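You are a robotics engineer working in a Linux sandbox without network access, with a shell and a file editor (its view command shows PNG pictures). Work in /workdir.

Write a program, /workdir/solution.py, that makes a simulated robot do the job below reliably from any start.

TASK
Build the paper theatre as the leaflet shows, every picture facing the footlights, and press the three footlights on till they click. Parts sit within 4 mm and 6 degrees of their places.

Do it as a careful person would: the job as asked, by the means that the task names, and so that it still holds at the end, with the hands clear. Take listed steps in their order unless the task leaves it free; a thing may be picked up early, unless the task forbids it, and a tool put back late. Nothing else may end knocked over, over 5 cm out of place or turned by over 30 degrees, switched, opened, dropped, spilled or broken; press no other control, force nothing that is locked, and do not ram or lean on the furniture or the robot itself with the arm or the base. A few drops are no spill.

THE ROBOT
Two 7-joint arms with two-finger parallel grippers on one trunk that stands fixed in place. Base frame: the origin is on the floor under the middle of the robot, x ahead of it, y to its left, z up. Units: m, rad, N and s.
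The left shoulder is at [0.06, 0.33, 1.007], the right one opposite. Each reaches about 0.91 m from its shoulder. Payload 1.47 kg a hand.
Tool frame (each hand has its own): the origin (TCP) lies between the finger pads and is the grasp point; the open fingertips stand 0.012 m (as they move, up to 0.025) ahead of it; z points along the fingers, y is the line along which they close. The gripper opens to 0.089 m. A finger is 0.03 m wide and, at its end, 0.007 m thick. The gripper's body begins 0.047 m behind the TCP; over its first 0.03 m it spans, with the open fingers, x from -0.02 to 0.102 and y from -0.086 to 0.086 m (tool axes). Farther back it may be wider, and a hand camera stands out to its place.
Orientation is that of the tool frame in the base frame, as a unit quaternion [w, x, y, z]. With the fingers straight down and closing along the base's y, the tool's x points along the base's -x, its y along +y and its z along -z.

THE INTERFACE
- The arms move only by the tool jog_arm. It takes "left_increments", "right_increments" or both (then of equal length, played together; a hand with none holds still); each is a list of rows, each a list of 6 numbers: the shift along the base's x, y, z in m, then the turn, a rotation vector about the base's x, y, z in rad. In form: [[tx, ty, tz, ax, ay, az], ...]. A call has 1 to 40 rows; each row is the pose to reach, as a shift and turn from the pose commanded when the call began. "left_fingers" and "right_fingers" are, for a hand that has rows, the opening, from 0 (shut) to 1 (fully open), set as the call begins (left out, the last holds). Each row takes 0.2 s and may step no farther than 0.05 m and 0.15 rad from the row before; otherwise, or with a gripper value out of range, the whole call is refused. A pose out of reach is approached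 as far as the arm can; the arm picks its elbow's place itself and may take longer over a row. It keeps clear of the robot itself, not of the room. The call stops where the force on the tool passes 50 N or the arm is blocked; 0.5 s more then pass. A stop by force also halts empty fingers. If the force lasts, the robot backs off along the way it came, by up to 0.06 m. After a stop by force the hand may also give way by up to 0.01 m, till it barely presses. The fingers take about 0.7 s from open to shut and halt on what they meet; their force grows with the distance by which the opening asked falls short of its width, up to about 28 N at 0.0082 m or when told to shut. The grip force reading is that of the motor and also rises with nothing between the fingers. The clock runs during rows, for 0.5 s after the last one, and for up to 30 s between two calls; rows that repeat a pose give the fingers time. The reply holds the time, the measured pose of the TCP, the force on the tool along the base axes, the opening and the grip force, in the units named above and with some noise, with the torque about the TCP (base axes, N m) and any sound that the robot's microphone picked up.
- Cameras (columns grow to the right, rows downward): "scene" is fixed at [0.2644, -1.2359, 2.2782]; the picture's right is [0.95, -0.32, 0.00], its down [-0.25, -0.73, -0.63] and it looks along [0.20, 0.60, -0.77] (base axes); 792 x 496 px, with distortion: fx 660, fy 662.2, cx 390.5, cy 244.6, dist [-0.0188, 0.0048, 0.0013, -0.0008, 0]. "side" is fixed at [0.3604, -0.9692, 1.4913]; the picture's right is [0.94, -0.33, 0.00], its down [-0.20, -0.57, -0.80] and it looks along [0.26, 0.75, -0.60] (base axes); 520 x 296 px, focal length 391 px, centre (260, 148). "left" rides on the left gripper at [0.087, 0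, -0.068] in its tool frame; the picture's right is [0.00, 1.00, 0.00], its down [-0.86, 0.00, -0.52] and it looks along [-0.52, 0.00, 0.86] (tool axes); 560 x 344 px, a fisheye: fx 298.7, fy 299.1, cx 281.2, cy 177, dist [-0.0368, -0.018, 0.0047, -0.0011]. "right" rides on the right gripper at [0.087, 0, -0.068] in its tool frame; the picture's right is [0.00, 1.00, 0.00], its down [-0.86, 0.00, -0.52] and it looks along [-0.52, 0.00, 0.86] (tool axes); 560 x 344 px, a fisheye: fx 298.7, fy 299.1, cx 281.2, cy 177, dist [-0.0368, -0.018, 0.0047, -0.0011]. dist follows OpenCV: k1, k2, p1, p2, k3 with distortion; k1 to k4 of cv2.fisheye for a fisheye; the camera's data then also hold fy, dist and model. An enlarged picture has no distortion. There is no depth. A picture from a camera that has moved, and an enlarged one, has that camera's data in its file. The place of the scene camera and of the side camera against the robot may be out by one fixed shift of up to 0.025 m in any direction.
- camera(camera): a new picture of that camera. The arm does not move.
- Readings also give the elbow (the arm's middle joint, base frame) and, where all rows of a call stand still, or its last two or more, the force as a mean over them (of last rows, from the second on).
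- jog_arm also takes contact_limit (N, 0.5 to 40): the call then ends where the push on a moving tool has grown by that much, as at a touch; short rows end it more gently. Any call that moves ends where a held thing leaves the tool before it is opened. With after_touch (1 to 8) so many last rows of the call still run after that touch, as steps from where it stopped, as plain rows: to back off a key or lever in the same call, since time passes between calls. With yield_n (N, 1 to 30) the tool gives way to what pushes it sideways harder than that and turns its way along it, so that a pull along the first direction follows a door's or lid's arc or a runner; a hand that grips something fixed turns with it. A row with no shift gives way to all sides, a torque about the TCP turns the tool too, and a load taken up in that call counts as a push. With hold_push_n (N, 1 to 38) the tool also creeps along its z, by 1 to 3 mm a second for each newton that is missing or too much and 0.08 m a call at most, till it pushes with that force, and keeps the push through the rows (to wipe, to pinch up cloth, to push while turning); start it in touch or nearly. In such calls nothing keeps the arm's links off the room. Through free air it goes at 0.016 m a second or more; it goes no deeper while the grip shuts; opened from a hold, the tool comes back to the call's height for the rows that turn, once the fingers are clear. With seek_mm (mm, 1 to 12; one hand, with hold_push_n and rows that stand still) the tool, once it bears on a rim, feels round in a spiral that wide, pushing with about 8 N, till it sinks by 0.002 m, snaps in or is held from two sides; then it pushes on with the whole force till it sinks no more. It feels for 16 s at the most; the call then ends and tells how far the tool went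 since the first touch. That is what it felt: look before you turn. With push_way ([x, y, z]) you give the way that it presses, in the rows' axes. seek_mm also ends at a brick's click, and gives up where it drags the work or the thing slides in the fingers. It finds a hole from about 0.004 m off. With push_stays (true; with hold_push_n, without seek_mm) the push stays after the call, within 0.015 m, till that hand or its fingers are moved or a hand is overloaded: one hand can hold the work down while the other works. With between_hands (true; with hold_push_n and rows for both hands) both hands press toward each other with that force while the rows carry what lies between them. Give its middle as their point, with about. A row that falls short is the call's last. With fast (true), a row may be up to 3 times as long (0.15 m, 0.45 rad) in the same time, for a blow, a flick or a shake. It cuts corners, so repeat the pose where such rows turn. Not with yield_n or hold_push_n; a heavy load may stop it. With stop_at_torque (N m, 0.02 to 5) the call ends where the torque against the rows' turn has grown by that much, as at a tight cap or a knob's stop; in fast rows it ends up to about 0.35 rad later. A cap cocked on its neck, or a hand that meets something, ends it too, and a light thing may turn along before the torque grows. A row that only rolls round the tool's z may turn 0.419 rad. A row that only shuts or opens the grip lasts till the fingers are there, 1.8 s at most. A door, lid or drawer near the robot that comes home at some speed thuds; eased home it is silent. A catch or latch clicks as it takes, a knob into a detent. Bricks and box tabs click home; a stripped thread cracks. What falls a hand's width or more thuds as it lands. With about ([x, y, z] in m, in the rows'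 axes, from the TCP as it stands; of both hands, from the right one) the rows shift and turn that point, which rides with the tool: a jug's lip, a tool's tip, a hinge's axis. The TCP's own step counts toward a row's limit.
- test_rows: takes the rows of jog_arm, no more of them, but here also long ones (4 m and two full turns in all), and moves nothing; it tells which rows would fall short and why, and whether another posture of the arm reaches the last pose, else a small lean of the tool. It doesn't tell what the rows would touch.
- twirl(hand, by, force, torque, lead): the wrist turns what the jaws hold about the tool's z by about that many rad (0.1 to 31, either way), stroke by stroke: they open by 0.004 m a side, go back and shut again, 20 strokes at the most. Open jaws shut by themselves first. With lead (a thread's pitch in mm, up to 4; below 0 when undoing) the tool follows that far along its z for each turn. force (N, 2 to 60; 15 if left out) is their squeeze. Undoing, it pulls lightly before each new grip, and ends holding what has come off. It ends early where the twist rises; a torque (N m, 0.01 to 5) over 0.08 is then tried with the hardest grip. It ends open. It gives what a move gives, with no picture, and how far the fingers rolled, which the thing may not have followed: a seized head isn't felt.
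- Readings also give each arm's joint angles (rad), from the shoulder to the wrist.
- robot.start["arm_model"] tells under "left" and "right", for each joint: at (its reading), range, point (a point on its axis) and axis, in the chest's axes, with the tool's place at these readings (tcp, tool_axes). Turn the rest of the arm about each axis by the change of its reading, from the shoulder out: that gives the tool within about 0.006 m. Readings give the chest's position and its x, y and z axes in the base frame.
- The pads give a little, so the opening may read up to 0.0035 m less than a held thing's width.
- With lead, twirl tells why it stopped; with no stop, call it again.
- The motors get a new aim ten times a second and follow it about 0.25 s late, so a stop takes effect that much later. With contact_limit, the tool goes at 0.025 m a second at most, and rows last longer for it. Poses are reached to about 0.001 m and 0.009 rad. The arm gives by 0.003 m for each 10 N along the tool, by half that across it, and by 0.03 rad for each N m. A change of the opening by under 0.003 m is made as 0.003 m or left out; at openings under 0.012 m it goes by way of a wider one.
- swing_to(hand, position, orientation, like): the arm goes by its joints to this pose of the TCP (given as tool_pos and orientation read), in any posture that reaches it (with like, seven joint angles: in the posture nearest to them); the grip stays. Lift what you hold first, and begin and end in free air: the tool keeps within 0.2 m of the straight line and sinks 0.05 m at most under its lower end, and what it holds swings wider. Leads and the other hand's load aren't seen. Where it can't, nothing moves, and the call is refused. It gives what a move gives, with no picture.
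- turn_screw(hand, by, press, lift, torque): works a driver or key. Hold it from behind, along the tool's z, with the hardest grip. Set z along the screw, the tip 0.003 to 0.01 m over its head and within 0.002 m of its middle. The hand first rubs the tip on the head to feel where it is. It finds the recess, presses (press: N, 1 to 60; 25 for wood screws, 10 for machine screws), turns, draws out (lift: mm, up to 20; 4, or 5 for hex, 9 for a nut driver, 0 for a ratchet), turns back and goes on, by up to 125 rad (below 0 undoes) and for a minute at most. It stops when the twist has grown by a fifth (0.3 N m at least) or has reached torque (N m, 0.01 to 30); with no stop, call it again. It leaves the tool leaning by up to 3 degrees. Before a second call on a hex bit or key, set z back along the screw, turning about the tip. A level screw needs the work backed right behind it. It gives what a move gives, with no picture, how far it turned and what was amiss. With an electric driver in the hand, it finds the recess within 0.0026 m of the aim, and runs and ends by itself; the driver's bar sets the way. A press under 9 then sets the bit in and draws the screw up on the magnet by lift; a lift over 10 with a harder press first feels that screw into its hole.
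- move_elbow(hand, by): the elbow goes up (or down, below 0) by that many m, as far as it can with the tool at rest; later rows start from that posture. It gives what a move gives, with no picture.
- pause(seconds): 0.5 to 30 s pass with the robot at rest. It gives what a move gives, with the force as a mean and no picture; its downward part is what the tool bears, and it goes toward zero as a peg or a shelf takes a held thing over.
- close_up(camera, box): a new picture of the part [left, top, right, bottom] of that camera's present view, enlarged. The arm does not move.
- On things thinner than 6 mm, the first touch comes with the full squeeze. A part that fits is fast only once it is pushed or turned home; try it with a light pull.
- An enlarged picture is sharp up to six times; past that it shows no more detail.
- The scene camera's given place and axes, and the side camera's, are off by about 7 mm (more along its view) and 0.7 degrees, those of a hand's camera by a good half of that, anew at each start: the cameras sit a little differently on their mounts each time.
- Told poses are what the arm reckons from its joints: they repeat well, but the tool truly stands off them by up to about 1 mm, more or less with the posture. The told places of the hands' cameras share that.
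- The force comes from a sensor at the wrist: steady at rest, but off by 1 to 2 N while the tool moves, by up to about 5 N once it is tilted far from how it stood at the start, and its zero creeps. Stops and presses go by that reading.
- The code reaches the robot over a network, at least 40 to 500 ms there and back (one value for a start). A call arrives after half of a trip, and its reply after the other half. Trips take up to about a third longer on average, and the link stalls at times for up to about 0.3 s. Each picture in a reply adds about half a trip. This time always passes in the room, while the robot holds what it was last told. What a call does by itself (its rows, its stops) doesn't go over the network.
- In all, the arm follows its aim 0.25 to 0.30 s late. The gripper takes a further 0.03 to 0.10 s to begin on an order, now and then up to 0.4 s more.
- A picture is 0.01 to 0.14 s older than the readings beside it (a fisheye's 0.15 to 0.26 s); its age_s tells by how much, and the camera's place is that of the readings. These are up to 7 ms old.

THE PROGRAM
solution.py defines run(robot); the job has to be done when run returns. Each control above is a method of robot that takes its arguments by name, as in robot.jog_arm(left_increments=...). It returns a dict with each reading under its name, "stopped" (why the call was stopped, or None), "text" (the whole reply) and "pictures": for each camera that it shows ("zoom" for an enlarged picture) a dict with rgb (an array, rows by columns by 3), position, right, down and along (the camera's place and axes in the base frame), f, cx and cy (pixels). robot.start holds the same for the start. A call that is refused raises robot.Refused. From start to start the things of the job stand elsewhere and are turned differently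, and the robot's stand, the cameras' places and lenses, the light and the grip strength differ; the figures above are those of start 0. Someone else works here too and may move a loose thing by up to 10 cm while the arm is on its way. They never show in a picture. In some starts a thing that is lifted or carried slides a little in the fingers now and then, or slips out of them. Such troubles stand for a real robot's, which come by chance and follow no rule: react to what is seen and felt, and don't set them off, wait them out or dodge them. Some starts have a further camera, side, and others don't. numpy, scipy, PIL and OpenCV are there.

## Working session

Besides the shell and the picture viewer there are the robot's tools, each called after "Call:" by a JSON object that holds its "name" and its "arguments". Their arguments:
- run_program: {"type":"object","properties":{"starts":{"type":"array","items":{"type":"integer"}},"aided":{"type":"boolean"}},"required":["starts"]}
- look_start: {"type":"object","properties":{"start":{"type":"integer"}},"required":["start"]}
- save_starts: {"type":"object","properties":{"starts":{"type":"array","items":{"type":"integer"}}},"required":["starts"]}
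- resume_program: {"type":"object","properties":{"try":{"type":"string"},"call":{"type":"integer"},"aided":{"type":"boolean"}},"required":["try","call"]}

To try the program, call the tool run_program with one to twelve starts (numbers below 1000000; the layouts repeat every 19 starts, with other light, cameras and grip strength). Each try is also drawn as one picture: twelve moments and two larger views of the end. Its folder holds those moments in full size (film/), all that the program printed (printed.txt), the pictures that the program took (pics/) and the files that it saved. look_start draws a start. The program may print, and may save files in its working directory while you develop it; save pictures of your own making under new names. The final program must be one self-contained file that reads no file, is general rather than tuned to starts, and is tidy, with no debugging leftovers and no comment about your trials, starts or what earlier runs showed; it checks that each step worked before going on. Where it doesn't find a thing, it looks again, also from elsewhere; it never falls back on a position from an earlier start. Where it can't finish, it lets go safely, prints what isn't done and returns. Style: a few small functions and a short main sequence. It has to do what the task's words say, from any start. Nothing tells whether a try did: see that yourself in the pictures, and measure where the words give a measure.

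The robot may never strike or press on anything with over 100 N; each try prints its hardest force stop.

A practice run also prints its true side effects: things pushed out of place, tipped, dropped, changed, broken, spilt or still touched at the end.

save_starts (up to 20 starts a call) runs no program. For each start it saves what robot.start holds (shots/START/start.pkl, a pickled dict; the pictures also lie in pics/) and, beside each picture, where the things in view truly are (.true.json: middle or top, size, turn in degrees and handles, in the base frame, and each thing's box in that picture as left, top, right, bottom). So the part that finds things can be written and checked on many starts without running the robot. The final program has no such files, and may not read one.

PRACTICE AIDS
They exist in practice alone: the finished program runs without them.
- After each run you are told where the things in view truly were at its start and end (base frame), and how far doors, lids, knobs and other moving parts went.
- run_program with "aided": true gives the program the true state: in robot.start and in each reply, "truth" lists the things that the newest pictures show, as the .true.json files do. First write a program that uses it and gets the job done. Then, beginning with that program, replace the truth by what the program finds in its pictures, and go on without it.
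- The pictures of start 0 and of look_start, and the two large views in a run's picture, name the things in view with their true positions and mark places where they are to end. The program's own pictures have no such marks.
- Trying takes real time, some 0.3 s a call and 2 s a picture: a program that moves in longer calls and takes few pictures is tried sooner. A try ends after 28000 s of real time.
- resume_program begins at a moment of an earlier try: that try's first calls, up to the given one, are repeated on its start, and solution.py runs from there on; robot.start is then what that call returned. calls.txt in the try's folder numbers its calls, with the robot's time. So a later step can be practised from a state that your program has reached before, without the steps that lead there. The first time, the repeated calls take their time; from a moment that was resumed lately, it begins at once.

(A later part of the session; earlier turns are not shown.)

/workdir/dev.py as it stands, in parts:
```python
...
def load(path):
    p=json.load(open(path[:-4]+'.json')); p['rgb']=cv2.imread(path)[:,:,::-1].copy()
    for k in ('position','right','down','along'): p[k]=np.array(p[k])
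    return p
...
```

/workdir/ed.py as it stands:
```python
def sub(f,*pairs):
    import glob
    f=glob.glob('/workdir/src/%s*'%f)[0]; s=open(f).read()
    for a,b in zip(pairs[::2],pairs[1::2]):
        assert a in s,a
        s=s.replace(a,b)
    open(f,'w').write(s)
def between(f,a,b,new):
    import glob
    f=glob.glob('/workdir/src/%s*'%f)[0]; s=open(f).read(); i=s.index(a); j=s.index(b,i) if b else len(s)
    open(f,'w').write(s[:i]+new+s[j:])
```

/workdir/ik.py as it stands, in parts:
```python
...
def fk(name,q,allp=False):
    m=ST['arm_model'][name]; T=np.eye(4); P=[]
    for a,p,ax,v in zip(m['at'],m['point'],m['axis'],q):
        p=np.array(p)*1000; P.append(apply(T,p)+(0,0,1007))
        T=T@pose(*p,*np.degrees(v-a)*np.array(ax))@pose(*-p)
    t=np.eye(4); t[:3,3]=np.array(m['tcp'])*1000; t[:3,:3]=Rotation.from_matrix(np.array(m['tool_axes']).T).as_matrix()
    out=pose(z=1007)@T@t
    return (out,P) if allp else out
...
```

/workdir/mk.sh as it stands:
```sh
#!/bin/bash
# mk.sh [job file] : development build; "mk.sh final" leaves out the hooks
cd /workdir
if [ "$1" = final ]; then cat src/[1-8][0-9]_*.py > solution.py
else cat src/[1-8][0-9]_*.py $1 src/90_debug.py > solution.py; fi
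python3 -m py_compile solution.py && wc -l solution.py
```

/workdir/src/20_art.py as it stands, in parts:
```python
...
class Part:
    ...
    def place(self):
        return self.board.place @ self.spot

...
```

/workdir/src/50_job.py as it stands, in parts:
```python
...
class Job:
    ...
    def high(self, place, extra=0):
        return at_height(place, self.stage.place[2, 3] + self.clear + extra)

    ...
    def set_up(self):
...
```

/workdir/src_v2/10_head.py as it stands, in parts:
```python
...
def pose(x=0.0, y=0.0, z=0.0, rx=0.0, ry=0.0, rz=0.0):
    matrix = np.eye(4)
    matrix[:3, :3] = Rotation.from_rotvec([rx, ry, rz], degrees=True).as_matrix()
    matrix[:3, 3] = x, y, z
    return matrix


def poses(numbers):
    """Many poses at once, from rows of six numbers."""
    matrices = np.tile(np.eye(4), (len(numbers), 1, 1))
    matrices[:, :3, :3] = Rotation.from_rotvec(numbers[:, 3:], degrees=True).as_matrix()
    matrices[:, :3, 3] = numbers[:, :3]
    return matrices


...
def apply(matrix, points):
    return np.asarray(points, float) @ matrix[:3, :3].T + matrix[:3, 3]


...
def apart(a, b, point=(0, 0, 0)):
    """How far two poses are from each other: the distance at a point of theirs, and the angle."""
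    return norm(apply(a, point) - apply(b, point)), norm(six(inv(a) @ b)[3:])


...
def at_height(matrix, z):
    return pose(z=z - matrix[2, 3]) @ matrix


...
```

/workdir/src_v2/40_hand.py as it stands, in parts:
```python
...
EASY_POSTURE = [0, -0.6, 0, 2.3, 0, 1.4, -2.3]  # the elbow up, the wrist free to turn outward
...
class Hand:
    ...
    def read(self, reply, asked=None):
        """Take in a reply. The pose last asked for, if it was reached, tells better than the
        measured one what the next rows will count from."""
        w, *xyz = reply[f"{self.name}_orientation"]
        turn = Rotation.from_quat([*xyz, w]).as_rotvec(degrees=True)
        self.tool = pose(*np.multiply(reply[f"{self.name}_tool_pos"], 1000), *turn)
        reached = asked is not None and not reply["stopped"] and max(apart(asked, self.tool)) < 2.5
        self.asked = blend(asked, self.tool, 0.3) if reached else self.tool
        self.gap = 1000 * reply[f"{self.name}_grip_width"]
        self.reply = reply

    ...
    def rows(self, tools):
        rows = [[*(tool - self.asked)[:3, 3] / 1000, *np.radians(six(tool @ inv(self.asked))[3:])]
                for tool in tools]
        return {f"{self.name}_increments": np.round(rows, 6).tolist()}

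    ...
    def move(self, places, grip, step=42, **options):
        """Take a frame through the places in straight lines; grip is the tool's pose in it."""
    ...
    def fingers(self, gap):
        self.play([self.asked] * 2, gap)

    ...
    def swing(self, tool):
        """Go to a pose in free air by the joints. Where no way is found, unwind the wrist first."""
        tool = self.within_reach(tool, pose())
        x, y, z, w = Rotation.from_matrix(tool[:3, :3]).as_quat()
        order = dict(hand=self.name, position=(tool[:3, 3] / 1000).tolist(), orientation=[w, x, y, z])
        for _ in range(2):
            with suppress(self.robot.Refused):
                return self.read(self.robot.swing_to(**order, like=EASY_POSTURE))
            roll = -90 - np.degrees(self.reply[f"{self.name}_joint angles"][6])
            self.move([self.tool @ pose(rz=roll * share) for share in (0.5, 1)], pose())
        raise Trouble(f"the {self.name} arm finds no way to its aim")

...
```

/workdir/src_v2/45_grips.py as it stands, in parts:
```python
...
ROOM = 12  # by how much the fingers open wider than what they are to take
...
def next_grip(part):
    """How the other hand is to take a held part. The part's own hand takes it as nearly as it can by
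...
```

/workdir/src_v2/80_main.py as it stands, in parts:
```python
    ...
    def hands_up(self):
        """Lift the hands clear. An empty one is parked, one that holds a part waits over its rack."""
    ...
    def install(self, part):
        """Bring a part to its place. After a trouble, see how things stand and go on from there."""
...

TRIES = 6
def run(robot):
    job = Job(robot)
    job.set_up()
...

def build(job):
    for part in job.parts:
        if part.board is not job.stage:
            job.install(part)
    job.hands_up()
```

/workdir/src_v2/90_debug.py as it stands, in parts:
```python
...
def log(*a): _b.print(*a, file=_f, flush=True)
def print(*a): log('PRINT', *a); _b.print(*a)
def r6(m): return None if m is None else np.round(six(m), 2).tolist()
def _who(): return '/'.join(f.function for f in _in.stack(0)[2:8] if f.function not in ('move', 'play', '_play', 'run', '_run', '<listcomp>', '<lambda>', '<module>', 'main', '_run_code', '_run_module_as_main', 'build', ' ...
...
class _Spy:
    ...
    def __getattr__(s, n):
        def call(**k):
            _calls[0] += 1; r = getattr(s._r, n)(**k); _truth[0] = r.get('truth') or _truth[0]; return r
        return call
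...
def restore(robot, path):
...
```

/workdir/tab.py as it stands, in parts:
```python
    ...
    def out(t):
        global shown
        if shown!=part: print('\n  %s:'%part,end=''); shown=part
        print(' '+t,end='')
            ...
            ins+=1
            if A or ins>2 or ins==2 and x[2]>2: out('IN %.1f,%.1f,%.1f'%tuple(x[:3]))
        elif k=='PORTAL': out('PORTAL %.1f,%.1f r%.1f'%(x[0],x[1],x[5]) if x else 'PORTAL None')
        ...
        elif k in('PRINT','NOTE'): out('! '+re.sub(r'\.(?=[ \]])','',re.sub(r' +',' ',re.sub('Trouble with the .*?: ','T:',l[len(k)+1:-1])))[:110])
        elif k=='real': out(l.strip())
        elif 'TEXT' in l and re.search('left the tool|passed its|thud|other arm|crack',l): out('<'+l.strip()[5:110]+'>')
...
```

Call:
{"name": "run_program", "arguments": {"starts": [31,33,34,35,36,37,40,44]}}

```text
start 31: the program ran to its end; ended at 1030 s after 523 calls; force stops 0; side effects: none; picture: runs/046_start31/film.png
truly, at the start (base frame, m): theatre stage middle [0.656, -0.086, 0.758], turned 164.0 degrees; night sky backdrop middle [0.768, 0.185, 0.814], turned -90.0 degrees; pine cut-out middle [0.71, 0.26, 0.81], turned -90.0 degrees; pine cut-out middle [0.773, -0.432, 0.81], turned -90.0 degrees; cottage cut-out middle [0.648, -0.282, 0.782], turned -90.0 degrees; left oak cut-out middle [0.775, -0.365, 0.809], turned -90.0 degrees; right oak cut-out middle [0.708, 0.113, 0.809], turned -90.0 degrees; deer cut-out middle [0.645, 0.186, 0.785], turned -90.0 degrees; fern cut-out middle [0.645, 0.26, 0.77], turned -90.0 degrees; fern cut-out middle [0.648, -0.422, 0.77], turned -90.0 degrees; fox cut-out middle [0.645, 0.11, 0.774], turned -90.0 degrees; toadstool cut-out middle [0.648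, -0.352, 0.769], turned -90.0 degrees; hare cut-out middle [0.59, 0.26, 0.773], turned -90.0 degrees; left curtain pillar middle [0.708, 0.183, 0.819], turned -90.0 degrees; right curtain pillar middle [0.775, -0.28, 0.819], turned -90.0 degrees; star crest middle [0.59, 0.155, 0.768], turned -90.0 degrees
truly, at the end (base frame, m): theatre stage middle [0.586, -0.089, 0.758], turned -92.0 degrees; night sky backdrop middle [0.655, -0.092, 0.825], turned -92.0 degrees; pine cut-out middle [0.631, -0.031, 0.821], turned -92.0 degrees; pine cut-out middle [0.626, -0.152, 0.821], turned -92.0 degrees; cottage cut-out middle [0.628, -0.086, 0.793], turned -92.0 degrees; left oak cut-out middle [0.605, -0.02, 0.82], turned -92.0 degrees; right oak cut-out middle [0.6, -0.16, 0.82], turned -92.0 degrees; deer cut-out middle [0.601, -0.115, 0.796], turned -92.0 degrees; fern cut-out middle [0.579, -0.029, 0.781], turned -92.0 degrees; fern cut-out middle [0.574, -0.149, 0.781], turned -92.0 degrees; fox cut-out middle [0.577, -0.075, 0.785], turned -92.0 degrees; toadstool cut-out middle [0.552, -0.05, 0.78], turned -92.0 degrees; hare cut-out middle [0.549, -0.118, 0.784], turned -92.0 degrees; left curtain pillar middle [0.554, -0.002, 0.83], turned -92.0 degrees; right curtain pillar middle [0.547, -0.175, 0.83], turned -92.0 degrees; star crest middle [0.551, -0.089, 0.923], turned -92.0 degrees

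start 33: the program ran to its end; ended at 873 s after 464 calls; force stops 0; side effects: none; picture: runs/046_start33/film.png
truly, at the start (base frame, m): theatre stage middle [0.619, -0.091, 0.758], turned -97.0 degrees; night sky backdrop middle [0.718, 0.185, 0.814], turned -90.0 degrees; pine cut-out middle [0.66, 0.26, 0.81], turned -90.0 degrees; pine cut-out middle [0.733, -0.457, 0.81], turned -91.0 degrees; cottage cut-out middle [0.61, -0.305, 0.782], turned -91.0 degrees; left oak cut-out middle [0.736, -0.389, 0.809], turned -91.0 degrees; right oak cut-out middle [0.658, 0.113, 0.809], turned -90.0 degrees; deer cut-out middle [0.595, 0.186, 0.785], turned -90.0 degrees; fern cut-out middle [0.595, 0.26, 0.77], turned -90.0 degrees; fern cut-out middle [0.608, -0.445, 0.77], turned -91.0 degrees; fox cut-out middle [0.595, 0.11, 0.774], turned -90.0 degrees; toadstool cut-out middle [0.609, -0.375, 0.769], turned -91.0 degrees; hare cut-out middle [0.54, 0.26, 0.773], turned -90.0 degrees; left curtain pillar middle [0.658, 0.183, 0.819], turned -90.0 degrees; right curtain pillar middle [0.738, -0.304, 0.819], turned -91.0 degrees; star crest middle [0.54, 0.155, 0.768], turned -90.0 degrees
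truly, at the end (base frame, m): theatre stage middle [0.54, -0.098, 0.758], turned -90.0 degrees; night sky backdrop middle [0.607, -0.098, 0.825], turned -90.0 degrees; pine cut-out middle [0.582, -0.038, 0.821], turned -90.0 degrees; pine cut-out middle [0.582, -0.158, 0.821], turned -90.0 degrees; cottage cut-out middle [0.582, -0.093, 0.793], turned -90.0 degrees; left oak cut-out middle [0.556, -0.029, 0.82], turned -90.0 degrees; right oak cut-out middle [0.556, -0.167, 0.82], turned -90.0 degrees; deer cut-out middle [0.555, -0.123, 0.796], turned -90.0 degrees; fern cut-out middle [0.53, -0.038, 0.781], turned -90.0 degrees; fern cut-out middle [0.529, -0.158, 0.781], turned -90.0 degrees; fox cut-out middle [0.53, -0.084, 0.785], turned -90.0 degrees; toadstool cut-out middle [0.504, -0.059, 0.78], turned -90.0 degrees; hare cut-out middle [0.504, -0.128, 0.784], turned -90.0 degrees; left curtain pillar middle [0.504, -0.011, 0.83], turned -90.0 degrees; right curtain pillar middle [0.503, -0.184, 0.83], turned -90.0 degrees; star crest middle [0.504, -0.097, 0.923], turned -91.0 degrees

start 34: the program ran to its end; ended at 860 s after 472 calls; force stops 0; side effects: none; picture: runs/046_start34/film.png
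truly, at the start (base frame, m): theatre stage middle [0.701, -0.103, 0.758], turned -89.0 degrees; night sky backdrop middle [0.779, 0.182, 0.814], turned -89.0 degrees; pine cut-out middle [0.72, 0.256, 0.81], turned -89.0 degrees; pine cut-out middle [0.77, -0.445, 0.81], turned -90.0 degrees; cottage cut-out middle [0.645, -0.295, 0.782], turned -90.0 degrees; left oak cut-out middle [0.772, -0.377, 0.809], turned -90.0 degrees; right oak cut-out middle [0.72, 0.109, 0.809], turned -89.0 degrees; deer cut-out middle [0.656, 0.181, 0.785], turned -89.0 degrees; fern cut-out middle [0.655, 0.256, 0.77], turned -89.0 degrees; fern cut-out middle [0.645, -0.435, 0.77], turned -90.0 degrees; fox cut-out middle [0.656, 0.106, 0.774], turned -89.0 degrees; toadstool cut-out middle [0.645, -0.365, 0.769], turned -90.0 degrees; hare cut-out middle [0.6, 0.255, 0.773], turned -89.0 degrees; left curtain pillar middle [0.719, 0.179, 0.819], turned -89.0 degrees; right curtain pillar middle [0.772, -0.292, 0.819], turned -90.0 degrees; star crest middle [0.601, 0.15, 0.768], turned -89.0 degrees
truly, at the end (base frame, m): theatre stage middle [0.589, -0.096, 0.758], turned -93.0 degrees; night sky backdrop middle [0.656, -0.099, 0.825], turned -93.0 degrees; pine cut-out middle [0.634, -0.038, 0.821], turned -93.0 degrees; pine cut-out middle [0.627, -0.157, 0.821], turned -93.0 degrees; cottage cut-out middle [0.631, -0.093, 0.793], turned -93.0 degrees; left oak cut-out middle [0.608, -0.027, 0.82], turned -93.0 degrees; right oak cut-out middle [0.601, -0.166, 0.82], turned -93.0 degrees; deer cut-out middle [0.603, -0.122, 0.796], turned -93.0 degrees; fern cut-out middle [0.582, -0.035, 0.781], turned -93.0 degrees; fern cut-out middle [0.575, -0.155, 0.781], turned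 -93.0 degrees; fox cut-out middle [0.579, -0.082, 0.785], turned -93.0 degrees; toadstool cut-out middle [0.554, -0.056, 0.78], turned -93.0 degrees; hare cut-out middle [0.551, -0.124, 0.784], turned -93.0 degrees; left curtain pillar middle [0.557, -0.008, 0.83], turned -93.0 degrees; right curtain pillar middle [0.548, -0.18, 0.83], turned -93.0 degrees; star crest middle [0.552, -0.093, 0.923], turned -93.0 degrees

start 35: the program ran to its end; ended at 876 s after 476 calls; force stops 0; side effects: none; picture: runs/046_start35/film.png
truly, at the start (base frame, m): theatre stage middle [0.635, -0.036, 0.758], turned 15.0 degrees; night sky backdrop middle [0.718, 0.235, 0.814], turned -90.0 degrees; pine cut-out middle [0.66, 0.31, 0.81], turned -90.0 degrees; pine cut-out middle [0.732, -0.419, 0.81], turned -88.0 degrees; cottage cut-out middle [0.603, -0.273, 0.782], turned -88.0 degrees; left oak cut-out middle [0.732, -0.351, 0.809], turned -88.0 degrees; right oak cut-out middle [0.658, 0.163, 0.809], turned -90.0 degrees; deer cut-out middle [0.595, 0.236, 0.785], turned -90.0 degrees; fern cut-out middle [0.595, 0.31, 0.77], turned -90.0 degrees; fern cut-out middle [0.607, -0.413, 0.77], turned -88.0 degrees; fox cut-out middle [0.595, 0.16, 0.774], turned -90.0 degrees; toadstool cut-out middle [0.605, -0.343, 0.769], turned -88.0 degrees; hare cut-out middle [0.54, 0.31, 0.773], turned -90.0 degrees; left curtain pillar middle [0.658, 0.233, 0.819], turned -90.0 degrees; right curtain pillar middle [0.729, -0.266, 0.819], turned -88.0 degrees; star crest middle [0.54, 0.205, 0.768], turned -90.0 degrees
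truly, at the end (base frame, m): theatre stage middle [0.535, -0.05, 0.758], turned -87.0 degrees; night sky backdrop middle [0.603, -0.047, 0.825], turned -87.0 degrees; pine cut-out middle [0.574, 0.012, 0.821], turned -87.0 degrees; pine cut-out middle [0.58, -0.108, 0.821], turned -87.0 degrees; cottage cut-out middle [0.577, -0.043, 0.793], turned -87.0 degrees; left oak cut-out middle [0.548, 0.02, 0.82], turned -87.0 degrees; right oak cut-out middle [0.555, -0.119, 0.82], turned -87.0 degrees; deer cut-out middle [0.552, -0.075, 0.796], turned -87.0 degrees; fern cut-out middle [0.523, 0.009, 0.781], turned -87.0 degrees; fern cut-out middle [0.528, -0.111, 0.781], turned -87.0 degrees; fox cut-out middle [0.525, -0.037, 0.785], turned -87.0 degrees; toadstool cut-out middle [0.498, -0.014, 0.78], turned -88.0 degrees; hare cut-out middle [0.501, -0.082, 0.784], turned -87.0 degrees; left curtain pillar middle [0.495, 0.034, 0.83], turned -87.0 degrees; right curtain pillar middle [0.503, -0.138, 0.83], turned -87.0 degrees; star crest middle [0.5, -0.051, 0.923], turned -87.0 degrees

start 36: the program ran to its end; ended at 404 s after 213 calls; force stops 0; side effects: theatre cottage is still touched; picture: runs/046_start36/film.png
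truly, at the start (base frame, m): theatre stage middle [0.58, -0.097, 0.758], turned -96.0 degrees; night sky backdrop middle [0.689, 0.175, 0.814], turned -90.0 degrees; pine cut-out middle [0.631, 0.25, 0.81], turned -90.0 degrees; pine cut-out middle [0.674, -0.473, 0.81], turned -93.0 degrees; cottage cut-out middle [0.556, -0.318, 0.782], turned -93.0 degrees; left oak cut-out middle [0.679, -0.406, 0.809], turned -93.0 degrees; right oak cut-out middle [0.628, 0.103, 0.809], turned -90.0 degrees; deer cut-out middle [0.565, 0.176, 0.785], turned -90.0 degrees; fern cut-out middle [0.566, 0.25, 0.77], turned -90.0 degrees; fern cut-out middle [0.55, -0.458, 0.77], turned -93.0 degrees; fox cut-out middle [0.565, 0.1, 0.774], turned -90.0 degrees; toadstool cut-out middle [0.553, -0.388, 0.769], turned -93.0 degrees; hare cut-out middle [0.511, 0.251, 0.773], turned -90.0 degrees; left curtain pillar middle [0.628, 0.173, 0.819], turned -90.0 degrees; right curtain pillar middle [0.683, -0.321, 0.819], turned -93.0 degrees; star crest middle [0.51, 0.146, 0.768], turned -90.0 degrees
truly, at the end (base frame, m): theatre stage middle [0.508, -0.105, 0.758], turned -90.0 degrees; night sky backdrop middle [0.576, -0.105, 0.825], turned -90.0 degrees; pine cut-out middle [0.631, 0.25, 0.81], turned -90.0 degrees; pine cut-out middle [0.674, -0.473, 0.81], turned -93.0 degrees; cottage cut-out middle [0.545, -0.046, 1.102], turned -9.0 degrees; left oak cut-out middle [0.678, -0.406, 0.809], turned -93.0 degrees; right oak cut-out middle [0.628, 0.103, 0.809], turned -90.0 degrees; deer cut-out middle [0.565, 0.176, 0.785], turned -90.0 degrees; fern cut-out middle [0.566, 0.25, 0.77], turned -90.0 degrees; fern cut-out middle [0.55, -0.458, 0.77], turned -93.0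 degrees; fox cut-out middle [0.565, 0.1, 0.774], turned -90.0 degrees; toadstool cut-out middle [0.553, -0.388, 0.769], turned -93.0 degrees; hare cut-out middle [0.511, 0.251, 0.773], turned -90.0 degrees; left curtain pillar middle [0.628, 0.173, 0.819], turned -90.0 degrees; right curtain pillar middle [0.681, -0.321, 0.819], turned -93.0 degrees; star crest middle [0.51, 0.146, 0.768], turned -90.0 degrees
Trouble with the cottage: stopped in row 4 (right hand): the held thing left the tool; the commanded pose is now the measured one
Trouble with the cottage: the hands cannot meet
Trouble with the cottage: the left arm finds no way to its aim
Trouble with the cottage: the left arm finds no way to its aim
Trouble with the cottage: the left arm finds no way to its aim
Trouble with the cottage: the left arm finds no way to its aim
<run_path>.Trouble: the cottage could not be put in

start 37: the program ran to its end; ended at 942 s after 482 calls; force stops 0; side effects: none; picture: runs/046_start37/film.png
truly, at the start (base frame, m): theatre stage middle [0.651, -0.131, 0.758], turned -93.0 degrees; night sky backdrop middle [0.768, 0.135, 0.814], turned -90.0 degrees; pine cut-out middle [0.71, 0.21, 0.81], turned -90.0 degrees; pine cut-out middle [0.783, -0.476, 0.81], turned -83.0 degrees; cottage cut-out middle [0.64, -0.343, 0.782], turned -83.0 degrees; left oak cut-out middle [0.776, -0.409, 0.809], turned -83.0 degrees; right oak cut-out middle [0.708, 0.063, 0.809], turned -90.0 degrees; deer cut-out middle [0.645, 0.136, 0.785], turned -90.0 degrees; fern cut-out middle [0.645, 0.21, 0.77], turned -90.0 degrees; fern cut-out middle [0.658, -0.482, 0.77], turned -83.0 degrees; fox cut-out middle [0.645, 0.06, 0.774], turned -90.0 degrees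; toadstool cut-out middle [0.649, -0.413, 0.769], turned -83.0 degrees; hare cut-out middle [0.59, 0.21, 0.773], turned -90.0 degrees; left curtain pillar middle [0.708, 0.133, 0.819], turned -90.0 degrees; right curtain pillar middle [0.766, -0.325, 0.819], turned -83.0 degrees; star crest middle [0.59, 0.105, 0.768], turned -90.0 degrees
truly, at the end (base frame, m): theatre stage middle [0.582, -0.144, 0.758], turned -90.0 degrees; night sky backdrop middle [0.65, -0.144, 0.825], turned -90.0 degrees; pine cut-out middle [0.624, -0.084, 0.821], turned -90.0 degrees; pine cut-out middle [0.624, -0.205, 0.821], turned -90.0 degrees; cottage cut-out middle [0.624, -0.139, 0.793], turned -90.0 degrees; left oak cut-out middle [0.598, -0.075, 0.82], turned -90.0 degrees; right oak cut-out middle [0.598, -0.214, 0.82], turned -90.0 degrees; deer cut-out middle [0.598, -0.17, 0.796], turned -90.0 degrees; fern cut-out middle [0.572, -0.084, 0.781], turned -90.0 degrees; fern cut-out middle [0.572, -0.204, 0.781], turned -90.0 degrees; fox cut-out middle [0.572, -0.13, 0.785], turned -90.0 degrees; toadstool cut-out middle [0.546, -0.106, 0.78], turned -90.0 degrees; hare cut-out middle [0.546, -0.175, 0.784], turned -90.0 degrees; left curtain pillar middle [0.546, -0.058, 0.83], turned -90.0 degrees; right curtain pillar middle [0.546, -0.231, 0.83], turned -90.0 degrees; star crest middle [0.546, -0.143, 0.923], turned -90.0 degrees

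start 40: the program ran to its end; ended at 1953 s after 835 calls; force stops 0; side effects: none; picture: runs/046_start40/film.png
truly, at the start (base frame, m): theatre stage middle [0.643, -0.194, 0.758], turned -13.0 degrees; night sky backdrop middle [0.718, 0.085, 0.814], turned -90.0 degrees; pine cut-out middle [0.66, 0.16, 0.81], turned -90.0 degrees; pine cut-out middle [0.723, -0.571, 0.81], turned -91.0 degrees; cottage cut-out middle [0.602, -0.418, 0.782], turned -91.0 degrees; left oak cut-out middle [0.727, -0.503, 0.809], turned -91.0 degrees; right oak cut-out middle [0.658, 0.012, 0.809], turned -90.0 degrees; deer cut-out middle [0.595, 0.086, 0.785], turned -90.0 degrees; fern cut-out middle [0.595, 0.16, 0.77], turned -90.0 degrees; fern cut-out middle [0.598, -0.558, 0.77], turned -91.0 degrees; fox cut-out middle [0.595, 0.01, 0.774], turned -90.0 degrees; toadstool cut-out middle [0.6, -0.488, 0.769], turned -91.0 degrees; hare cut-out middle [0.54, 0.16, 0.773], turned -90.0 degrees; left curtain pillar middle [0.658, 0.083, 0.819], turned -90.0 degrees; right curtain pillar middle [0.729, -0.418, 0.819], turned -91.0 degrees; star crest middle [0.54, 0.055, 0.768], turned -90.0 degrees
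truly, at the end (base frame, m): theatre stage middle [0.542, -0.201, 0.758], turned -88.0 degrees; night sky backdrop middle [0.61, -0.199, 0.825], turned -88.0 degrees; pine cut-out middle [0.582, -0.14, 0.821], turned -88.0 degrees; pine cut-out middle [0.587, -0.26, 0.821], turned -88.0 degrees; cottage cut-out middle [0.584, -0.195, 0.793], turned -88.0 degrees; left oak cut-out middle [0.555, -0.131, 0.82], turned -88.0 degrees; right oak cut-out middle [0.561, -0.27, 0.82], turned -87.0 degrees; deer cut-out middle [0.559, -0.226, 0.796], turned -88.0 degrees; fern cut-out middle [0.53, -0.142, 0.781], turned -88.0 degrees; fern cut-out middle [0.534, -0.261, 0.781], turned -88.0 degrees; fox cut-out middle [0.532, -0.188, 0.785], turned -88.0 degrees; toadstool cut-out middle [0.505, -0.165, 0.78], turned -88.0 degrees; hare cut-out middle [0.508, -0.233, 0.784], turned -87.0 degrees; left curtain pillar middle [0.501, -0.117, 0.83], turned -88.0 degrees; right curtain pillar middle [0.506, -0.289, 0.83], turned -88.0 degrees; star crest middle [0.539, 0.055, 0.768], turned -90.0 degrees
Trouble with the beam: the beam is not seen in its place
Trouble with the beam: the beam was not found
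Trouble with the beam: the beam was not found
Trouble with the beam: the beam was not found
Trouble with the beam: the beam was not found
Trouble with the beam: the beam was not found
<run_path>.Trouble: the beam could not be put in

start 44: the program ran to its end; ended at 984 s after 509 calls; force stops 0; side effects: none; picture: runs/046_start44/film.png
truly, at the start (base frame, m): theatre stage middle [0.68, 0.003, 0.758], turned 164.0 degrees; night sky backdrop middle [0.772, 0.28, 0.814], turned -89.0 degrees; pine cut-out middle [0.713, 0.354, 0.81], turned -89.0 degrees; pine cut-out middle [0.771, -0.363, 0.81], turned -94.0 degrees; cottage cut-out middle [0.657, -0.205, 0.782], turned -94.0 degrees; left oak cut-out middle [0.778, -0.296, 0.809], turned -94.0 degrees; right oak cut-out middle [0.713, 0.206, 0.809], turned -89.0 degrees; deer cut-out middle [0.649, 0.279, 0.785], turned -89.0 degrees; fern cut-out middle [0.648, 0.353, 0.77], turned -89.0 degrees; fern cut-out middle [0.647, -0.344, 0.77], turned -94.0 degrees; fox cut-out middle [0.65, 0.203, 0.774], turned -89.0 degrees; toadstool cut-out middle [0.652, -0.275, 0.769], turned -94.0 degrees; hare cut-out middle [0.593, 0.352, 0.773], turned -89.0 degrees; left curtain pillar middle [0.712, 0.276, 0.819], turned -89.0 degrees; right curtain pillar middle [0.784, -0.211, 0.819], turned -94.0 degrees; star crest middle [0.594, 0.247, 0.768], turned -89.0 degrees
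truly, at the end (base frame, m): theatre stage middle [0.599, 0.003, 0.758], turned -93.0 degrees; night sky backdrop middle [0.67, 0.0, 0.825], turned -93.0 degrees; pine cut-out middle [0.645, 0.061, 0.821], turned -93.0 degrees; pine cut-out middle [0.638, -0.058, 0.821], turned -93.0 degrees; cottage cut-out middle [0.641, 0.006, 0.793], turned -93.0 degrees; left oak cut-out middle [0.62, 0.072, 0.82], turned -93.0 degrees; right oak cut-out middle [0.612, -0.067, 0.82], turned -93.0 degrees; deer cut-out middle [0.614, -0.023, 0.796], turned -93.0 degrees; fern cut-out middle [0.593, 0.064, 0.781], turned -93.0 degrees; fern cut-out middle [0.586, -0.055, 0.781], turned -93.0 degrees; fox cut-out middle [0.59, 0.018, 0.785], turned -93.0 degrees; toadstool cut-out middle [0.565, 0.044, 0.78], turned -93.0 degrees; hare cut-out middle [0.562, -0.025, 0.784], turned -93.0 degrees; left curtain pillar middle [0.568, 0.092, 0.83], turned -93.0 degrees; right curtain pillar middle [0.558, -0.081, 0.83], turned -93.0 degrees; star crest middle [0.563, 0.005, 0.923], turned -93.0 degrees
```

```bash
cd /workdir; python3 tab.py 46 | cut -c1-330
```

```text
--- 31 (L12)
  deer 200: IN 0.3,1.2,2.9 IN 0.1,0.6,0.2
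  fox 265: IN -0.1,0.6,10.0 IN -0.1,0.5,10.3 IN 0.3,1.0,10.6 IN 0.9,-3.0,13.1 IN 0.7,-2.4,13.1 IN 1.5,0.1,11.1 IN 0.9,-0.8,11.1 IN -0.7,-0.2,0.3
  beam 417: own None H 0.55 0.5,0.0,-0.5 r-0.0
  crest 441: PORTAL 0.3,0.7 r-0.0
  right footlight 503: real 1039 cpu 63
--- 33 (L14)
  crest 382: PORTAL -1.3,0.1 r-0.1
  right footlight 444: real 857 cpu 53
--- 34 (L15)
  beam 363: H 0.52 0.0,-0.0,-1.0 r0.0
  crest 387: PORTAL -0.6,-0.1 r0.2
  right footlight 452: real 898 cpu 51
--- 35 (L16)
  beam 365: H 0.50 2.0,0.0,0.0 r-0.0
  crest 389: PORTAL -0.6,0.3 r-0.1
  right footlight 451: real 916 cpu 55
--- 36 (L17)
  cottage 86: <stopped in row 4 (right hand): the held thing left the tool; the commanded pose is now the measured one> ! T:stopped in row 4 (right hand): the held thing left the tool; the commanded pose is now the measured one ! seek 0.86 [29, 30, 31, 32, 33, 34] [ 565 -328 765 -54 59 -80] ! take right [ 4 -15 14 -74 -106 -84] 
--- 37 (L18)
  crest 394: PORTAL -1.4,-0.7 r0.1
  right footlight 462: real 930 cpu 54
--- 40 (L2)
  right pine 130: IN 0.4,1.0,8.7
  deer 152: IN 0.1,0.1,3.5 IN 0.7,1.8,5.1 IN 0.6,0.6,3.8 IN -0.4,-0.1,0.2
  left oak 199: H 0.72 -1.0,0.0,-8.5 r0.6
  fox 222: H 0.70 0.7,-0.0,-7.0 r-4.8 IN 0.1,0.9,10.7 IN -0.2,1.6,9.9 IN -0.1,1.0,0.6
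  right pillar 356: IN 0.1,0.3,12.0 IN 0.4,1.7,-0.2 S 0.83 -0.6,-0.0,-2.0 r2.0
  beam 384: LEAN 0.25 2.00 H 0.50 0.5,-0.0,-2.0 r-0.6 S 0.53 3.0,0.0,-2.0 r0.0 ! T:the beam is not seen in its place ! seek 0.1 [86, 87, 88, 89, 90, 91] [ 825 -450 783 -32 14 -172] ! seek 0.01 [92, 93, 94, 95, 96, 97] [ 633 -563 785 -1 -79 110] ! seek 0.06 [98, 99, 100, 101, 102, 103] [ 738 -451 793 19 -41 140] ! seek 0.01 [104,
--- 44 (L6)
  right oak 202: H 0.53 -1.0,-0.0,-1.5 r0.0
  left fern 267: IN 0.3,0.3,6.6 IN -0.2,1.9,8.7 IN -0.6,1.8,8.5 IN -0.2,-0.8,0.1
  right fern 296: IN -0.5,0.4,6.0 IN -0.4,1.5,7.5 IN -0.4,0.6,6.0 IN 0.1,-0.8,7.5 IN 0.2,-0.3,0.7
  beam 403: own None H 0.43 0.5,0.0,-1.0 r0.0 S 0.50 -0.0,0.0,0.5 r0.0
  crest 427: PORTAL -0.8,-0.7 r0.2
  right footlight 489: real 1017 cpu 59
```

```bash
cd /workdir; grep -h PUSHED runs/046_*/log.txt | cut -c8- | tr -d ' ' | tr '\n' ' '; echo; awk '/NOTE take/,0' runs/046_start36/log.txt | grep -v "view \|match\|fit v" | sed 's/ e \[[^]]*\]//; s/ F \[[^]]*\]//' | cut -c1-210 | head -24; grep -n "swing_to" runs/046_start36/calls.txt | sed -n '12,15p' | cut -c1-330
```

```text
[-0.16,-0.39,0.23]True [0.47,0.07,0.2]True [0.09,-0.12,-0.06]True [-0.09,-0.16,0.81]True [-0.08,-0.37,1.09]True [-0.17,-0.71,-0.96]True [-0.25,-0.3,0.24]True [-0.22,-0.03,0.25]True [0.07,-0.12,-0.01]True [0.03,-0.31,-0.71]True [-0.09,0.0,-0.67]True [0.18,-0.52,-0.27]True [-0.04,-0.17,0.49]True [-0.07,-0.38,0.46]True [0.02,-0.2,0.46]True [-0.24,-0.26,-1.05]True [0.06,-0.0,-0.77]True [-0.2,-0.46,-1.19]True 
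NOTE take right [   4.  -15.   14.  -74. -106.  -84.] 60 down -0.98
  #128 t309.8 r take/<genexpr>/retrieve n3 at [573.3, -328.4, 955.0] gap 71.6 0.1 q [0.6, 0.2, -0.5, 1.8, -0.1, 1.2, -0.4] 
  #129 t316.6 r take/<genexpr>/retrieve n5 at [573.5, -329.5, 806.3] gap 71.6 0.1 q [0.5, 0.4, -0.5, 2.0, 0.1, 0.8, -0.4] 
  #130 t323.0 r take/<genexpr>/retrieve n33 at [572.7, -333.3, 784.2] gap 72.0 0.2 q [0.5, 0.5, -0.5, 2.0, 0.1, 0.7, -0.4] stopped in row 29 
  #131 t324.1 r fingers/shut/take/<genexpr>/retrieve n2 at [572.8, -333.2, 784.3] gap 71.6 0.1 q [0.5, 0.5, -0.5, 2.0, 0.1, 0.7, -0.4] 
  #132 t325.3 r fingers/shut/take/<genexpr>/retrieve n2 at [572.8, -332.8, 785.2] gap 65.1 1.1 q [0.5, 0.5, -0.5, 2.0, 0.1, 0.7, -0.4] 
  #133 t326.3 r fingers/shut/take/<genexpr>/retrieve n2 at [573.0, -333.8, 785.1] gap 68.5 0.0 q [0.5, 0.5, -0.5, 2.0, 0.1, 0.7, -0.4] 
  #134 t327.6 r fingers/shut/take/<genexpr>/retrieve n2 at [572.3, -331.8, 785.4] gap 63.6 1.3 q [0.5, 0.5, -0.5, 2.0, 0.1, 0.7, -0.4] 
  #135 t329.1 r fingers/shut/take/<genexpr>/retrieve n2 at [572.0, -331.7, 785.4] gap 67.2 0.0 q [0.5, 0.5, -0.5, 2.0, 0.1, 0.7, -0.4] 
  #136 t330.3 r fingers/shut/take/<genexpr>/retrieve n2 at [572.1, -331.6, 785.7] gap 61.5 0.4 q [0.5, 0.5, -0.5, 2.0, 0.1, 0.7, -0.4] 
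  #137 t331.3 r fingers/shut/take/<genexpr>/retrieve n2 at [572.0, -331.6, 785.7] gap 65.5 0.1 q [0.5, 0.5, -0.5, 2.0, 0.1, 0.7, -0.4] 
  #138 t332.6 r fingers/shut/take/<genexpr>/retrieve n2 at [572.1, -331.4, 785.9] gap 60.9 0.8 q [0.5, 0.5, -0.5, 2.0, 0.1, 0.7, -0.4] 
  #139 t333.6 r fingers/shut/take/<genexpr>/retrieve n2 at [572.1, -331.7, 785.3] gap 63.6 0.1 q [0.5, 0.5, -0.5, 2.0, 0.1, 0.7, -0.4] 
  #140 t334.8 r fingers/shut/take/<genexpr>/retrieve n2 at [572.3, -331.5, 785.8] gap 60.9 4.6 q [0.5, 0.5, -0.5, 2.0, 0.1, 0.7, -0.4] 
  #141 t337.3 r take/<genexpr>/retrieve n9 at [572.9, -333.1, 806.4] gap 60.9 4.5 q [0.5, 0.4, -0.5, 2.0, 0.0, 0.8, -0.4] 
  #142 t341.3 r take/<genexpr>/retrieve n17 at [573.7, -334.0, 1027.0] gap 60.9 4.9 q [0.5, 0.2, -0.5, 1.7, -0.1, 1.4, -0.4] 
NOTE over left [  5.   0. -22.   0.   0.   0.] z [ 0.4  0.9 -0.3] [ 0.6 -0.8 -0.3]
NOTE pivot 35 0.58 [-4.63, -1.6, 4.91, 0.96, -3.74, 3.37]
  #147 t349.9 l hand_over/retrieve n3 at [511.0, 34.4, 1125.8] gap 18.9 0.0 q [1.5, -0.3, -1.2, 2.3, -1.4, -0.4, -2.0] 
  #148 t354.0 l hand_over/retrieve n17 at [534.2, 5.3, 1111.5] gap 18.9 0.1 q [1.9, -0.2, -1.6, 2.2, -1.2, -0.5, -2.1] 
NOTE met [0.49, -0.09, -0.36]
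  #149 t355.4 l fingers/shut/hand_over/retrieve n2 at [533.8, 5.0, 1111.6] gap 3.2 24.9 q [1.9, -0.2, -1.6, 2.2, -1.2, -0.5, -2.1] 
  #150 t356.7 r fingers/hand_over/retrieve n2 at [546.0, -37.7, 1106.9] gap 72.5 0.0 q [0.8, -0.2, -0.4, 2.2, 1.7, 0.6, -0.6] 
  #151 t359.1 r hand_over/retrieve n9 at [496.7, -130.9, 1138.2] gap 72.5 0.1 q [0.7, -0.5, -0.4, 2.4, 1.4, 0.7, -0.4] 
126:126 308.4 s swing_to
143:143 342.2 s swing_to
144:144 345.0 s swing_to
145:145 348.2 s swing_to
```

```bash
cd /workdir; awk '/#151 /,0' runs/046_start36/log.txt | grep -v "view \|match\|fit v" | sed 's/ e \[[^]]*\]//; s/ F \[[^]]*\]//' | cut -c1-170 | sed -n '2,4p;11,14p'; sed -n '151,156p' runs/046_start36/calls.txt; grep -rhi "refus" runs/03[2-6]*/log.txt | sort | uniq -c | sort -rn | head -5 | cut -c1-400; ls runs/046_start36 | grep ck
```

```text
  #155 t365.8 l swing/meet/hand_over/retrieve n10 at [533.9, 5.6, 1111.9] gap 2.7 24.8 q [2.0, -0.1, -1.7, 2.2, -1.2, -0.5, -2.5] 
  #157 t368.1 l swing/meet/hand_over/retrieve n10 at [533.8, 5.6, 1112.5] gap 2.7 24.8 q [2.6, -0.0, -2.3, 2.2, -1.3, -0.6, -3.1] 
     TEXT left hand out of reach, approached as far as the arm can: row 7 (row 7: joint 7 at its end (1 is at the shoulder); short by 0.0 m and 0.122 rad)
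  #165 t378.5 l swing/meet/hand_over/retrieve n18 at [533.9, 5.2, 1121.4] gap 2.7 24.6 q [2.1, -0.4, -1.4, 1.8, -3.1, -0.2, -3.0] 
     TEXT left hand out of reach, approached as far as the arm can: row 17 (row 17: joint 5, 7 at its end (1 is at the shoulder); short by 0.002 m and 0.105 rad)
  #167 t379.5 l swing/meet/hand_over/retrieve n18 at [532.8, 3.2, 1122.7] gap 2.7 25.1 q [2.1, -0.4, -1.4, 1.8, -3.1, -0.2, -3.0] 
     TEXT left hand out of reach, approached as far as the arm can: row 1 (row 1: joint 5, 7 at its end (1 is at the shoulder); short by 0.001 m and 0.087 rad)
151 359.1 s jog_arm
152 362.1 s swing_to
153 363.0 s swing_to
154 365.8 s jog_arm
155 368.1 s jog_arm
156 369.4 s jog_arm
      2 Refused: it found no way there; nothing moved
      2 PRINT Refused: it found no way there; nothing moved
ck66.pkl
ck86.pkl
```

```bash
cd /workdir; python3 - <<'E'
from ed import *
s=open('src/70_recover.py').read()
print(repr(s[-160:])); print(open('src/80_main.py').read()[:80])
s=s.rstrip('\n')+'''

    def let_go(self):
        """Set down on its rack whatever is still held, and take the hands clear."""
        self.hands_up()
        for hand in filter(Hand.holds, self.hands.values()):
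            hand.move([at_height(hand.tool, self.stage.place[2, 3])], pose(), contact_limit=3)
            hand.fingers(hand.gap + ROOM)
            self.hands_up()


'''
open('src/70_recover.py','w').write(s)
open('src/80_main.py','w').write('''def build(job):
    for part in job.parts:
        if part.board is not job.stage:
            job.install(part)


def run(robot):
    job = Job(robot)
    try:
        job.set_up()
        build(job)
        print("The theatre is built and its footlights are on.")
    except (Trouble, robot.Refused) as trouble:
        missing = ", ".join(part.name for part in job.parts if part.board is not job.stage)
        print(f"Gave up: {trouble}. Not put in: {missing}.")
    with suppress(Trouble, robot.Refused):
        job.let_go()


''')
s=open('tab.py').read()
s=s.replace("        elif k=='real':","        elif k=='PUSHED' and 'False' in l: out('P'+l[7:-1].replace(' ',''))\n        elif k=='real':").replace("if A or ins>2 or ins==2 and x[2]>2: out('IN %.1f,%.1f,%.1f'%tuple(x[:3]))","if A or ins>2 or ins==2 and x[2]>2: out('IN %.1f,%.1f,%.1f'%tuple(x[:3]) if A else 'i%.0f'%x[2])")
open('tab.py','w').write(s)
sub('90',"_calls[0] += 1; r = getattr(s._r, n)(**k); _truth[0] = r.get('truth') or _truth[0]; return r","""try: r = getattr(s._r, n)(**k)
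            except s.Refused as e: log('  REFUSED', n, _who(), str(e)[:200]); raise
            _calls[0] += 1; _truth[0] = r.get('truth') or _truth[0]
            if n == 'swing_to': log(f"  #{_calls[0]} swing {k['hand'][0]} {_who()} q", np.round(r[k['hand'] + '_joint angles'], 1).tolist(), r['stopped'] or '')
            return r""")
import pickle,numpy as np
d=pickle.load(open('shots/17/start.pkl','rb'))
for h in ('left','right'):
    m=d['arm_model'][h]; print(h,m['range'],m['axis'][6],m['tool_axes'],m['tcp'],d[h+'_tool_pos'])
E
cat ik.py | head -30
```

```text
'p)\n                return self.watch(self.other(own))\n            self.hand_over(card)\n        raise Trouble(f"the {card.name} could not be taken by its top")\n\n'
    # the main sequence

    def hands_up(self):
        """Lift the hands clear
left [[-3.05433, 3.05433], [-2.02458, 2.05949], [-3.05433, 3.05433], [-0.05236, 3.15905], [-3.05433, 3.05433], [-1.65806, 3.10669], [-3.05433, 3.05433]] [-0.0003, 0.0003, 1.0] [[-1.0, -0.0003, -0.0003], [-0.0003, 1.0, -0.0003], [0.0003, -0.0003, -1.0]] [0.3672, 0.1363, 0.0805] [0.3672, 0.1363, 1.0876]
right [[-3.05433, 3.05433], [-2.02458, 2.05949], [-3.05433, 3.05433], [-0.05236, 3.15905], [-3.05433, 3.05433], [-1.65806, 3.10669], [-3.05433, 3.05433]] [0.001, -0.0004, -1.0] [[-1.0, -0.001, -0.001], [-0.001, 1.0, -0.0004], [0.001, -0.0004, -1.0]] [0.5407, -0.2783, -0.0208] [0.541, -0.2783, 0.9862]
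from dev import *
from sol import *
ST=pickle.load(open('/workdir/shots/14/start.pkl','rb'))
def fk(name,q,allp=False):
    m=ST['arm_model'][name]; T=np.eye(4); P=[]
    for a,p,ax,v in zip(m['at'],m['point'],m['axis'],q):
        p=np.array(p)*1000; P.append(apply(T,p)+(0,0,1007))
        T=T@pose(*p,*np.degrees(v-a)*np.array(ax))@pose(*-p)
    t=np.eye(4); t[:3,3]=np.array(m['tcp'])*1000; t[:3,:3]=Rotation.from_matrix(np.array(m['tool_axes']).T).as_matrix()
    out=pose(z=1007)@T@t
    return (out,P) if allp else out
def ik(name,tool,q0=(0,-0.6,0,2.3,0,1.4,-1)):
    r=np.array(ST['arm_model'][name]['range']); q0=np.array(q0,float)
    s=least_squares(lambda q:np.r_[six(inv(tool)@fk(name,q))*(1,1,1,4,4,4),0.3*(q-q0)],q0,bounds=r.T)
    return s.x,norm(s.fun[:6])
```

```bash
cd /workdir; python3 - <<'E'
from ed import *
old=open('src_v2/80_main.py').read(); head=old[:old.index('\n\nTRIES = 6')]
s=open('src/70_recover.py').read(); i=s.index('    def let_go')
open('src/70_recover.py','w').write(s[:i])
new=open('src/80_main.py').read()
open('src/80_main.py','w').write(head.rstrip('\n')+'\n\n'+s[i:]+new)
sub('40','pose(rz=roll * share)','pose(rz=-self.side * roll * share)')
E
cat > e.py <<'E'
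FROM=17
def run(robot):
    job=restore(robot,'046_start36/ck86'); L=job.hands['left']; part=job.parts[1]
    part.holder=L; L.grip=pose(5,0,-22)
    wanted=next_grip(part); giver=L; taker=job.hands['right']
    turns = Rotation.random(3000, random_state=0).as_rotvec(degrees=True)
    places, comfort = poses(np.c_[0 * turns, turns]), 0
    for hand, grip in ((giver, giver.grip), (taker, wanted)):
        axes = (places @ grip)[:, :3]
        comfort += axes[..., 2] @ (0.9, -1.6 * hand.side, -1) + axes[..., 0] @ (0.5, 0, 0.2)
    middle = job.stage.place[0, 3] + 30, 0, job.high(pose(), 180)[2, 3]
    place=places[np.argmax(comfort)]; goal=pose(*middle - apply(place, wanted[:3, 3])) @ place@L.grip
    log('NOTE',r6(wanted),r6(L.tool),r6(goal),apart(L.tool,goal))
    def sw(name,tool,**k):
        x, y, z, w = Rotation.from_matrix(tool[:3, :3]).as_quat()
        try: L.read(robot.swing_to(hand='left', position=(tool[:3, 3] / 1000).tolist(), orientation=[w, x, y, z],**k)); log('NOTE ok',name); return True
        except robot.Refused as e: log('NOTE no',name)
    start=L.tool; q=L.reply['left_joint angles']
    log('NOTE',robot.test_rows(**L.rows([goal]))['text'][:400])
    park=pose(360, 450, 1070, rz=70) @ pose(ry=180)
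    for name,tool,k in [('goal easy',goal,dict(like=EASY_POSTURE)),('goal any',goal,{}),('goal q',goal,dict(like=q)),('park easy',park,dict(like=EASY_POSTURE)),('park any',park,{}),('up',pose(z=30)@start,dict(like=q)),('up easy',pose(z=30)@start,dict(like=EASY_POSTURE))]:
        if sw(name,tool,**k):
            if name=='park easy': sw('then goal',goal,like=EASY_POSTURE)
            sw('back',start,like=q)
E
./mk.sh e.py
```

```text
1604 solution.py
```

Call:
{"name": "resume_program", "arguments": {"try": "046_start36", "call": 153}}

```text
start 36: the program ran to its end; ended at 383 s after 13 calls; force stops 0; side effects: theatre cottage is still touched; picture: runs/047_start36/film.png
truly, at the start (base frame, m): theatre stage middle [0.58, -0.097, 0.758], turned -96.0 degrees; night sky backdrop middle [0.689, 0.175, 0.814], turned -90.0 degrees; pine cut-out middle [0.631, 0.25, 0.81], turned -90.0 degrees; pine cut-out middle [0.674, -0.473, 0.81], turned -93.0 degrees; cottage cut-out middle [0.556, -0.318, 0.782], turned -93.0 degrees; left oak cut-out middle [0.679, -0.406, 0.809], turned -93.0 degrees; right oak cut-out middle [0.628, 0.103, 0.809], turned -90.0 degrees; deer cut-out middle [0.565, 0.176, 0.785], turned -90.0 degrees; fern cut-out middle [0.566, 0.25, 0.77], turned -90.0 degrees; fern cut-out middle [0.55, -0.458, 0.77], turned -93.0 degrees; fox cut-out middle [0.565, 0.1, 0.774], turned -90.0 degrees; toadstool cut-out middle [0.553, -0.388, 0.769], turned -93.0 degrees; hare cut-out middle [0.511, 0.251, 0.773], turned -90.0 degrees; left curtain pillar middle [0.628, 0.173, 0.819], turned -90.0 degrees; right curtain pillar middle [0.683, -0.321, 0.819], turned -93.0 degrees; star crest middle [0.51, 0.146, 0.768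], turned -90.0 degrees
truly, at the end (base frame, m): theatre stage middle [0.508, -0.105, 0.758], turned -90.0 degrees; night sky backdrop middle [0.576, -0.105, 0.825], turned -90.0 degrees; pine cut-out middle [0.631, 0.25, 0.81], turned -90.0 degrees; pine cut-out middle [0.674, -0.473, 0.81], turned -93.0 degrees; cottage cut-out middle [0.569, -0.035, 1.101], turned 168.0 degrees; left oak cut-out middle [0.678, -0.406, 0.809], turned -93.0 degrees; right oak cut-out middle [0.628, 0.103, 0.809], turned -90.0 degrees; deer cut-out middle [0.565, 0.176, 0.785], turned -90.0 degrees; fern cut-out middle [0.566, 0.25, 0.77], turned -90.0 degrees; fern cut-out middle [0.55, -0.458, 0.77], turned -93.0 degrees; fox cut-out middle [0.565, 0.1, 0.774], turned -90.0 degrees; toadstool cut-out middle [0.553, -0.388, 0.769], turned -93.0 degrees; hare cut-out middle [0.511, 0.251, 0.773], turned -90.0 degrees; left curtain pillar middle [0.628, 0.173, 0.819], turned -90.0 degrees; right curtain pillar middle [0.681, -0.321, 0.819], turned -93.0 degrees; star crest middle [0.51, 0.146, 0.768], turned -90.0 degrees
```

```bash
cd /workdir; cat runs/047_start36/log.txt | cut -c1-420
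```

```text
NOTE [8.0, 0.0, 71.6, 0.0, 180.0, 0.0] [534.2, 5.1, 1111.5, 35.37, 108.77, -44.18] [533.87, 93.54, 1112.85, 90.78, -21.24, 21.12] (np.float64(88.45170490032234), np.float64(142.58659768563567))
NOTE left hand would fall short: row 1 (row 1: joint 1, 7 at its end (1 is at the shoulder); short by 0.06 m and 1.693 rad; another posture of the arm reaches the last pose)
  REFUSED swing_to sw it found no way there; nothing moved
NOTE no goal easy
  REFUSED swing_to sw it found no way there; nothing moved
NOTE no goal any
  REFUSED swing_to sw it found no way there; nothing moved
NOTE no goal q
  #88 swing l sw q [-0.1, -0.5, -0.2, 2.2, -0.1, 1.4, -2.2] 
NOTE ok park easy
  #89 swing l sw q [-0.4, 0.1, 0.4, 2.1, 1.5, 1.5, -1.1] 
NOTE ok then goal
  REFUSED swing_to sw it found no way there; nothing moved
NOTE no back
  #90 swing l sw q [-0.5, -0.5, 0.1, 2.2, 0.0, 1.4, -2.4] 
NOTE ok park any
  #91 swing l sw q [1.9, -0.2, -1.6, 2.2, -1.2, -0.5, -2.1] 
NOTE ok back
  #92 swing l sw q [1.8, -0.2, -1.5, 2.1, -1.5, -0.4, -1.8] 
NOTE ok up
  #93 swing l sw q [1.9, -0.2, -1.6, 2.2, -1.2, -0.5, -2.1] 
NOTE ok back
  #94 swing l sw q [1.9, -0.3, -1.5, 2.1, -1.5, -0.4, -1.8] 
NOTE ok up easy
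  #95 swing l sw q [1.9, -0.2, -1.6, 2.2, -1.2, -0.5, -2.1] 
NOTE ok back
real 23 cpu 1
```

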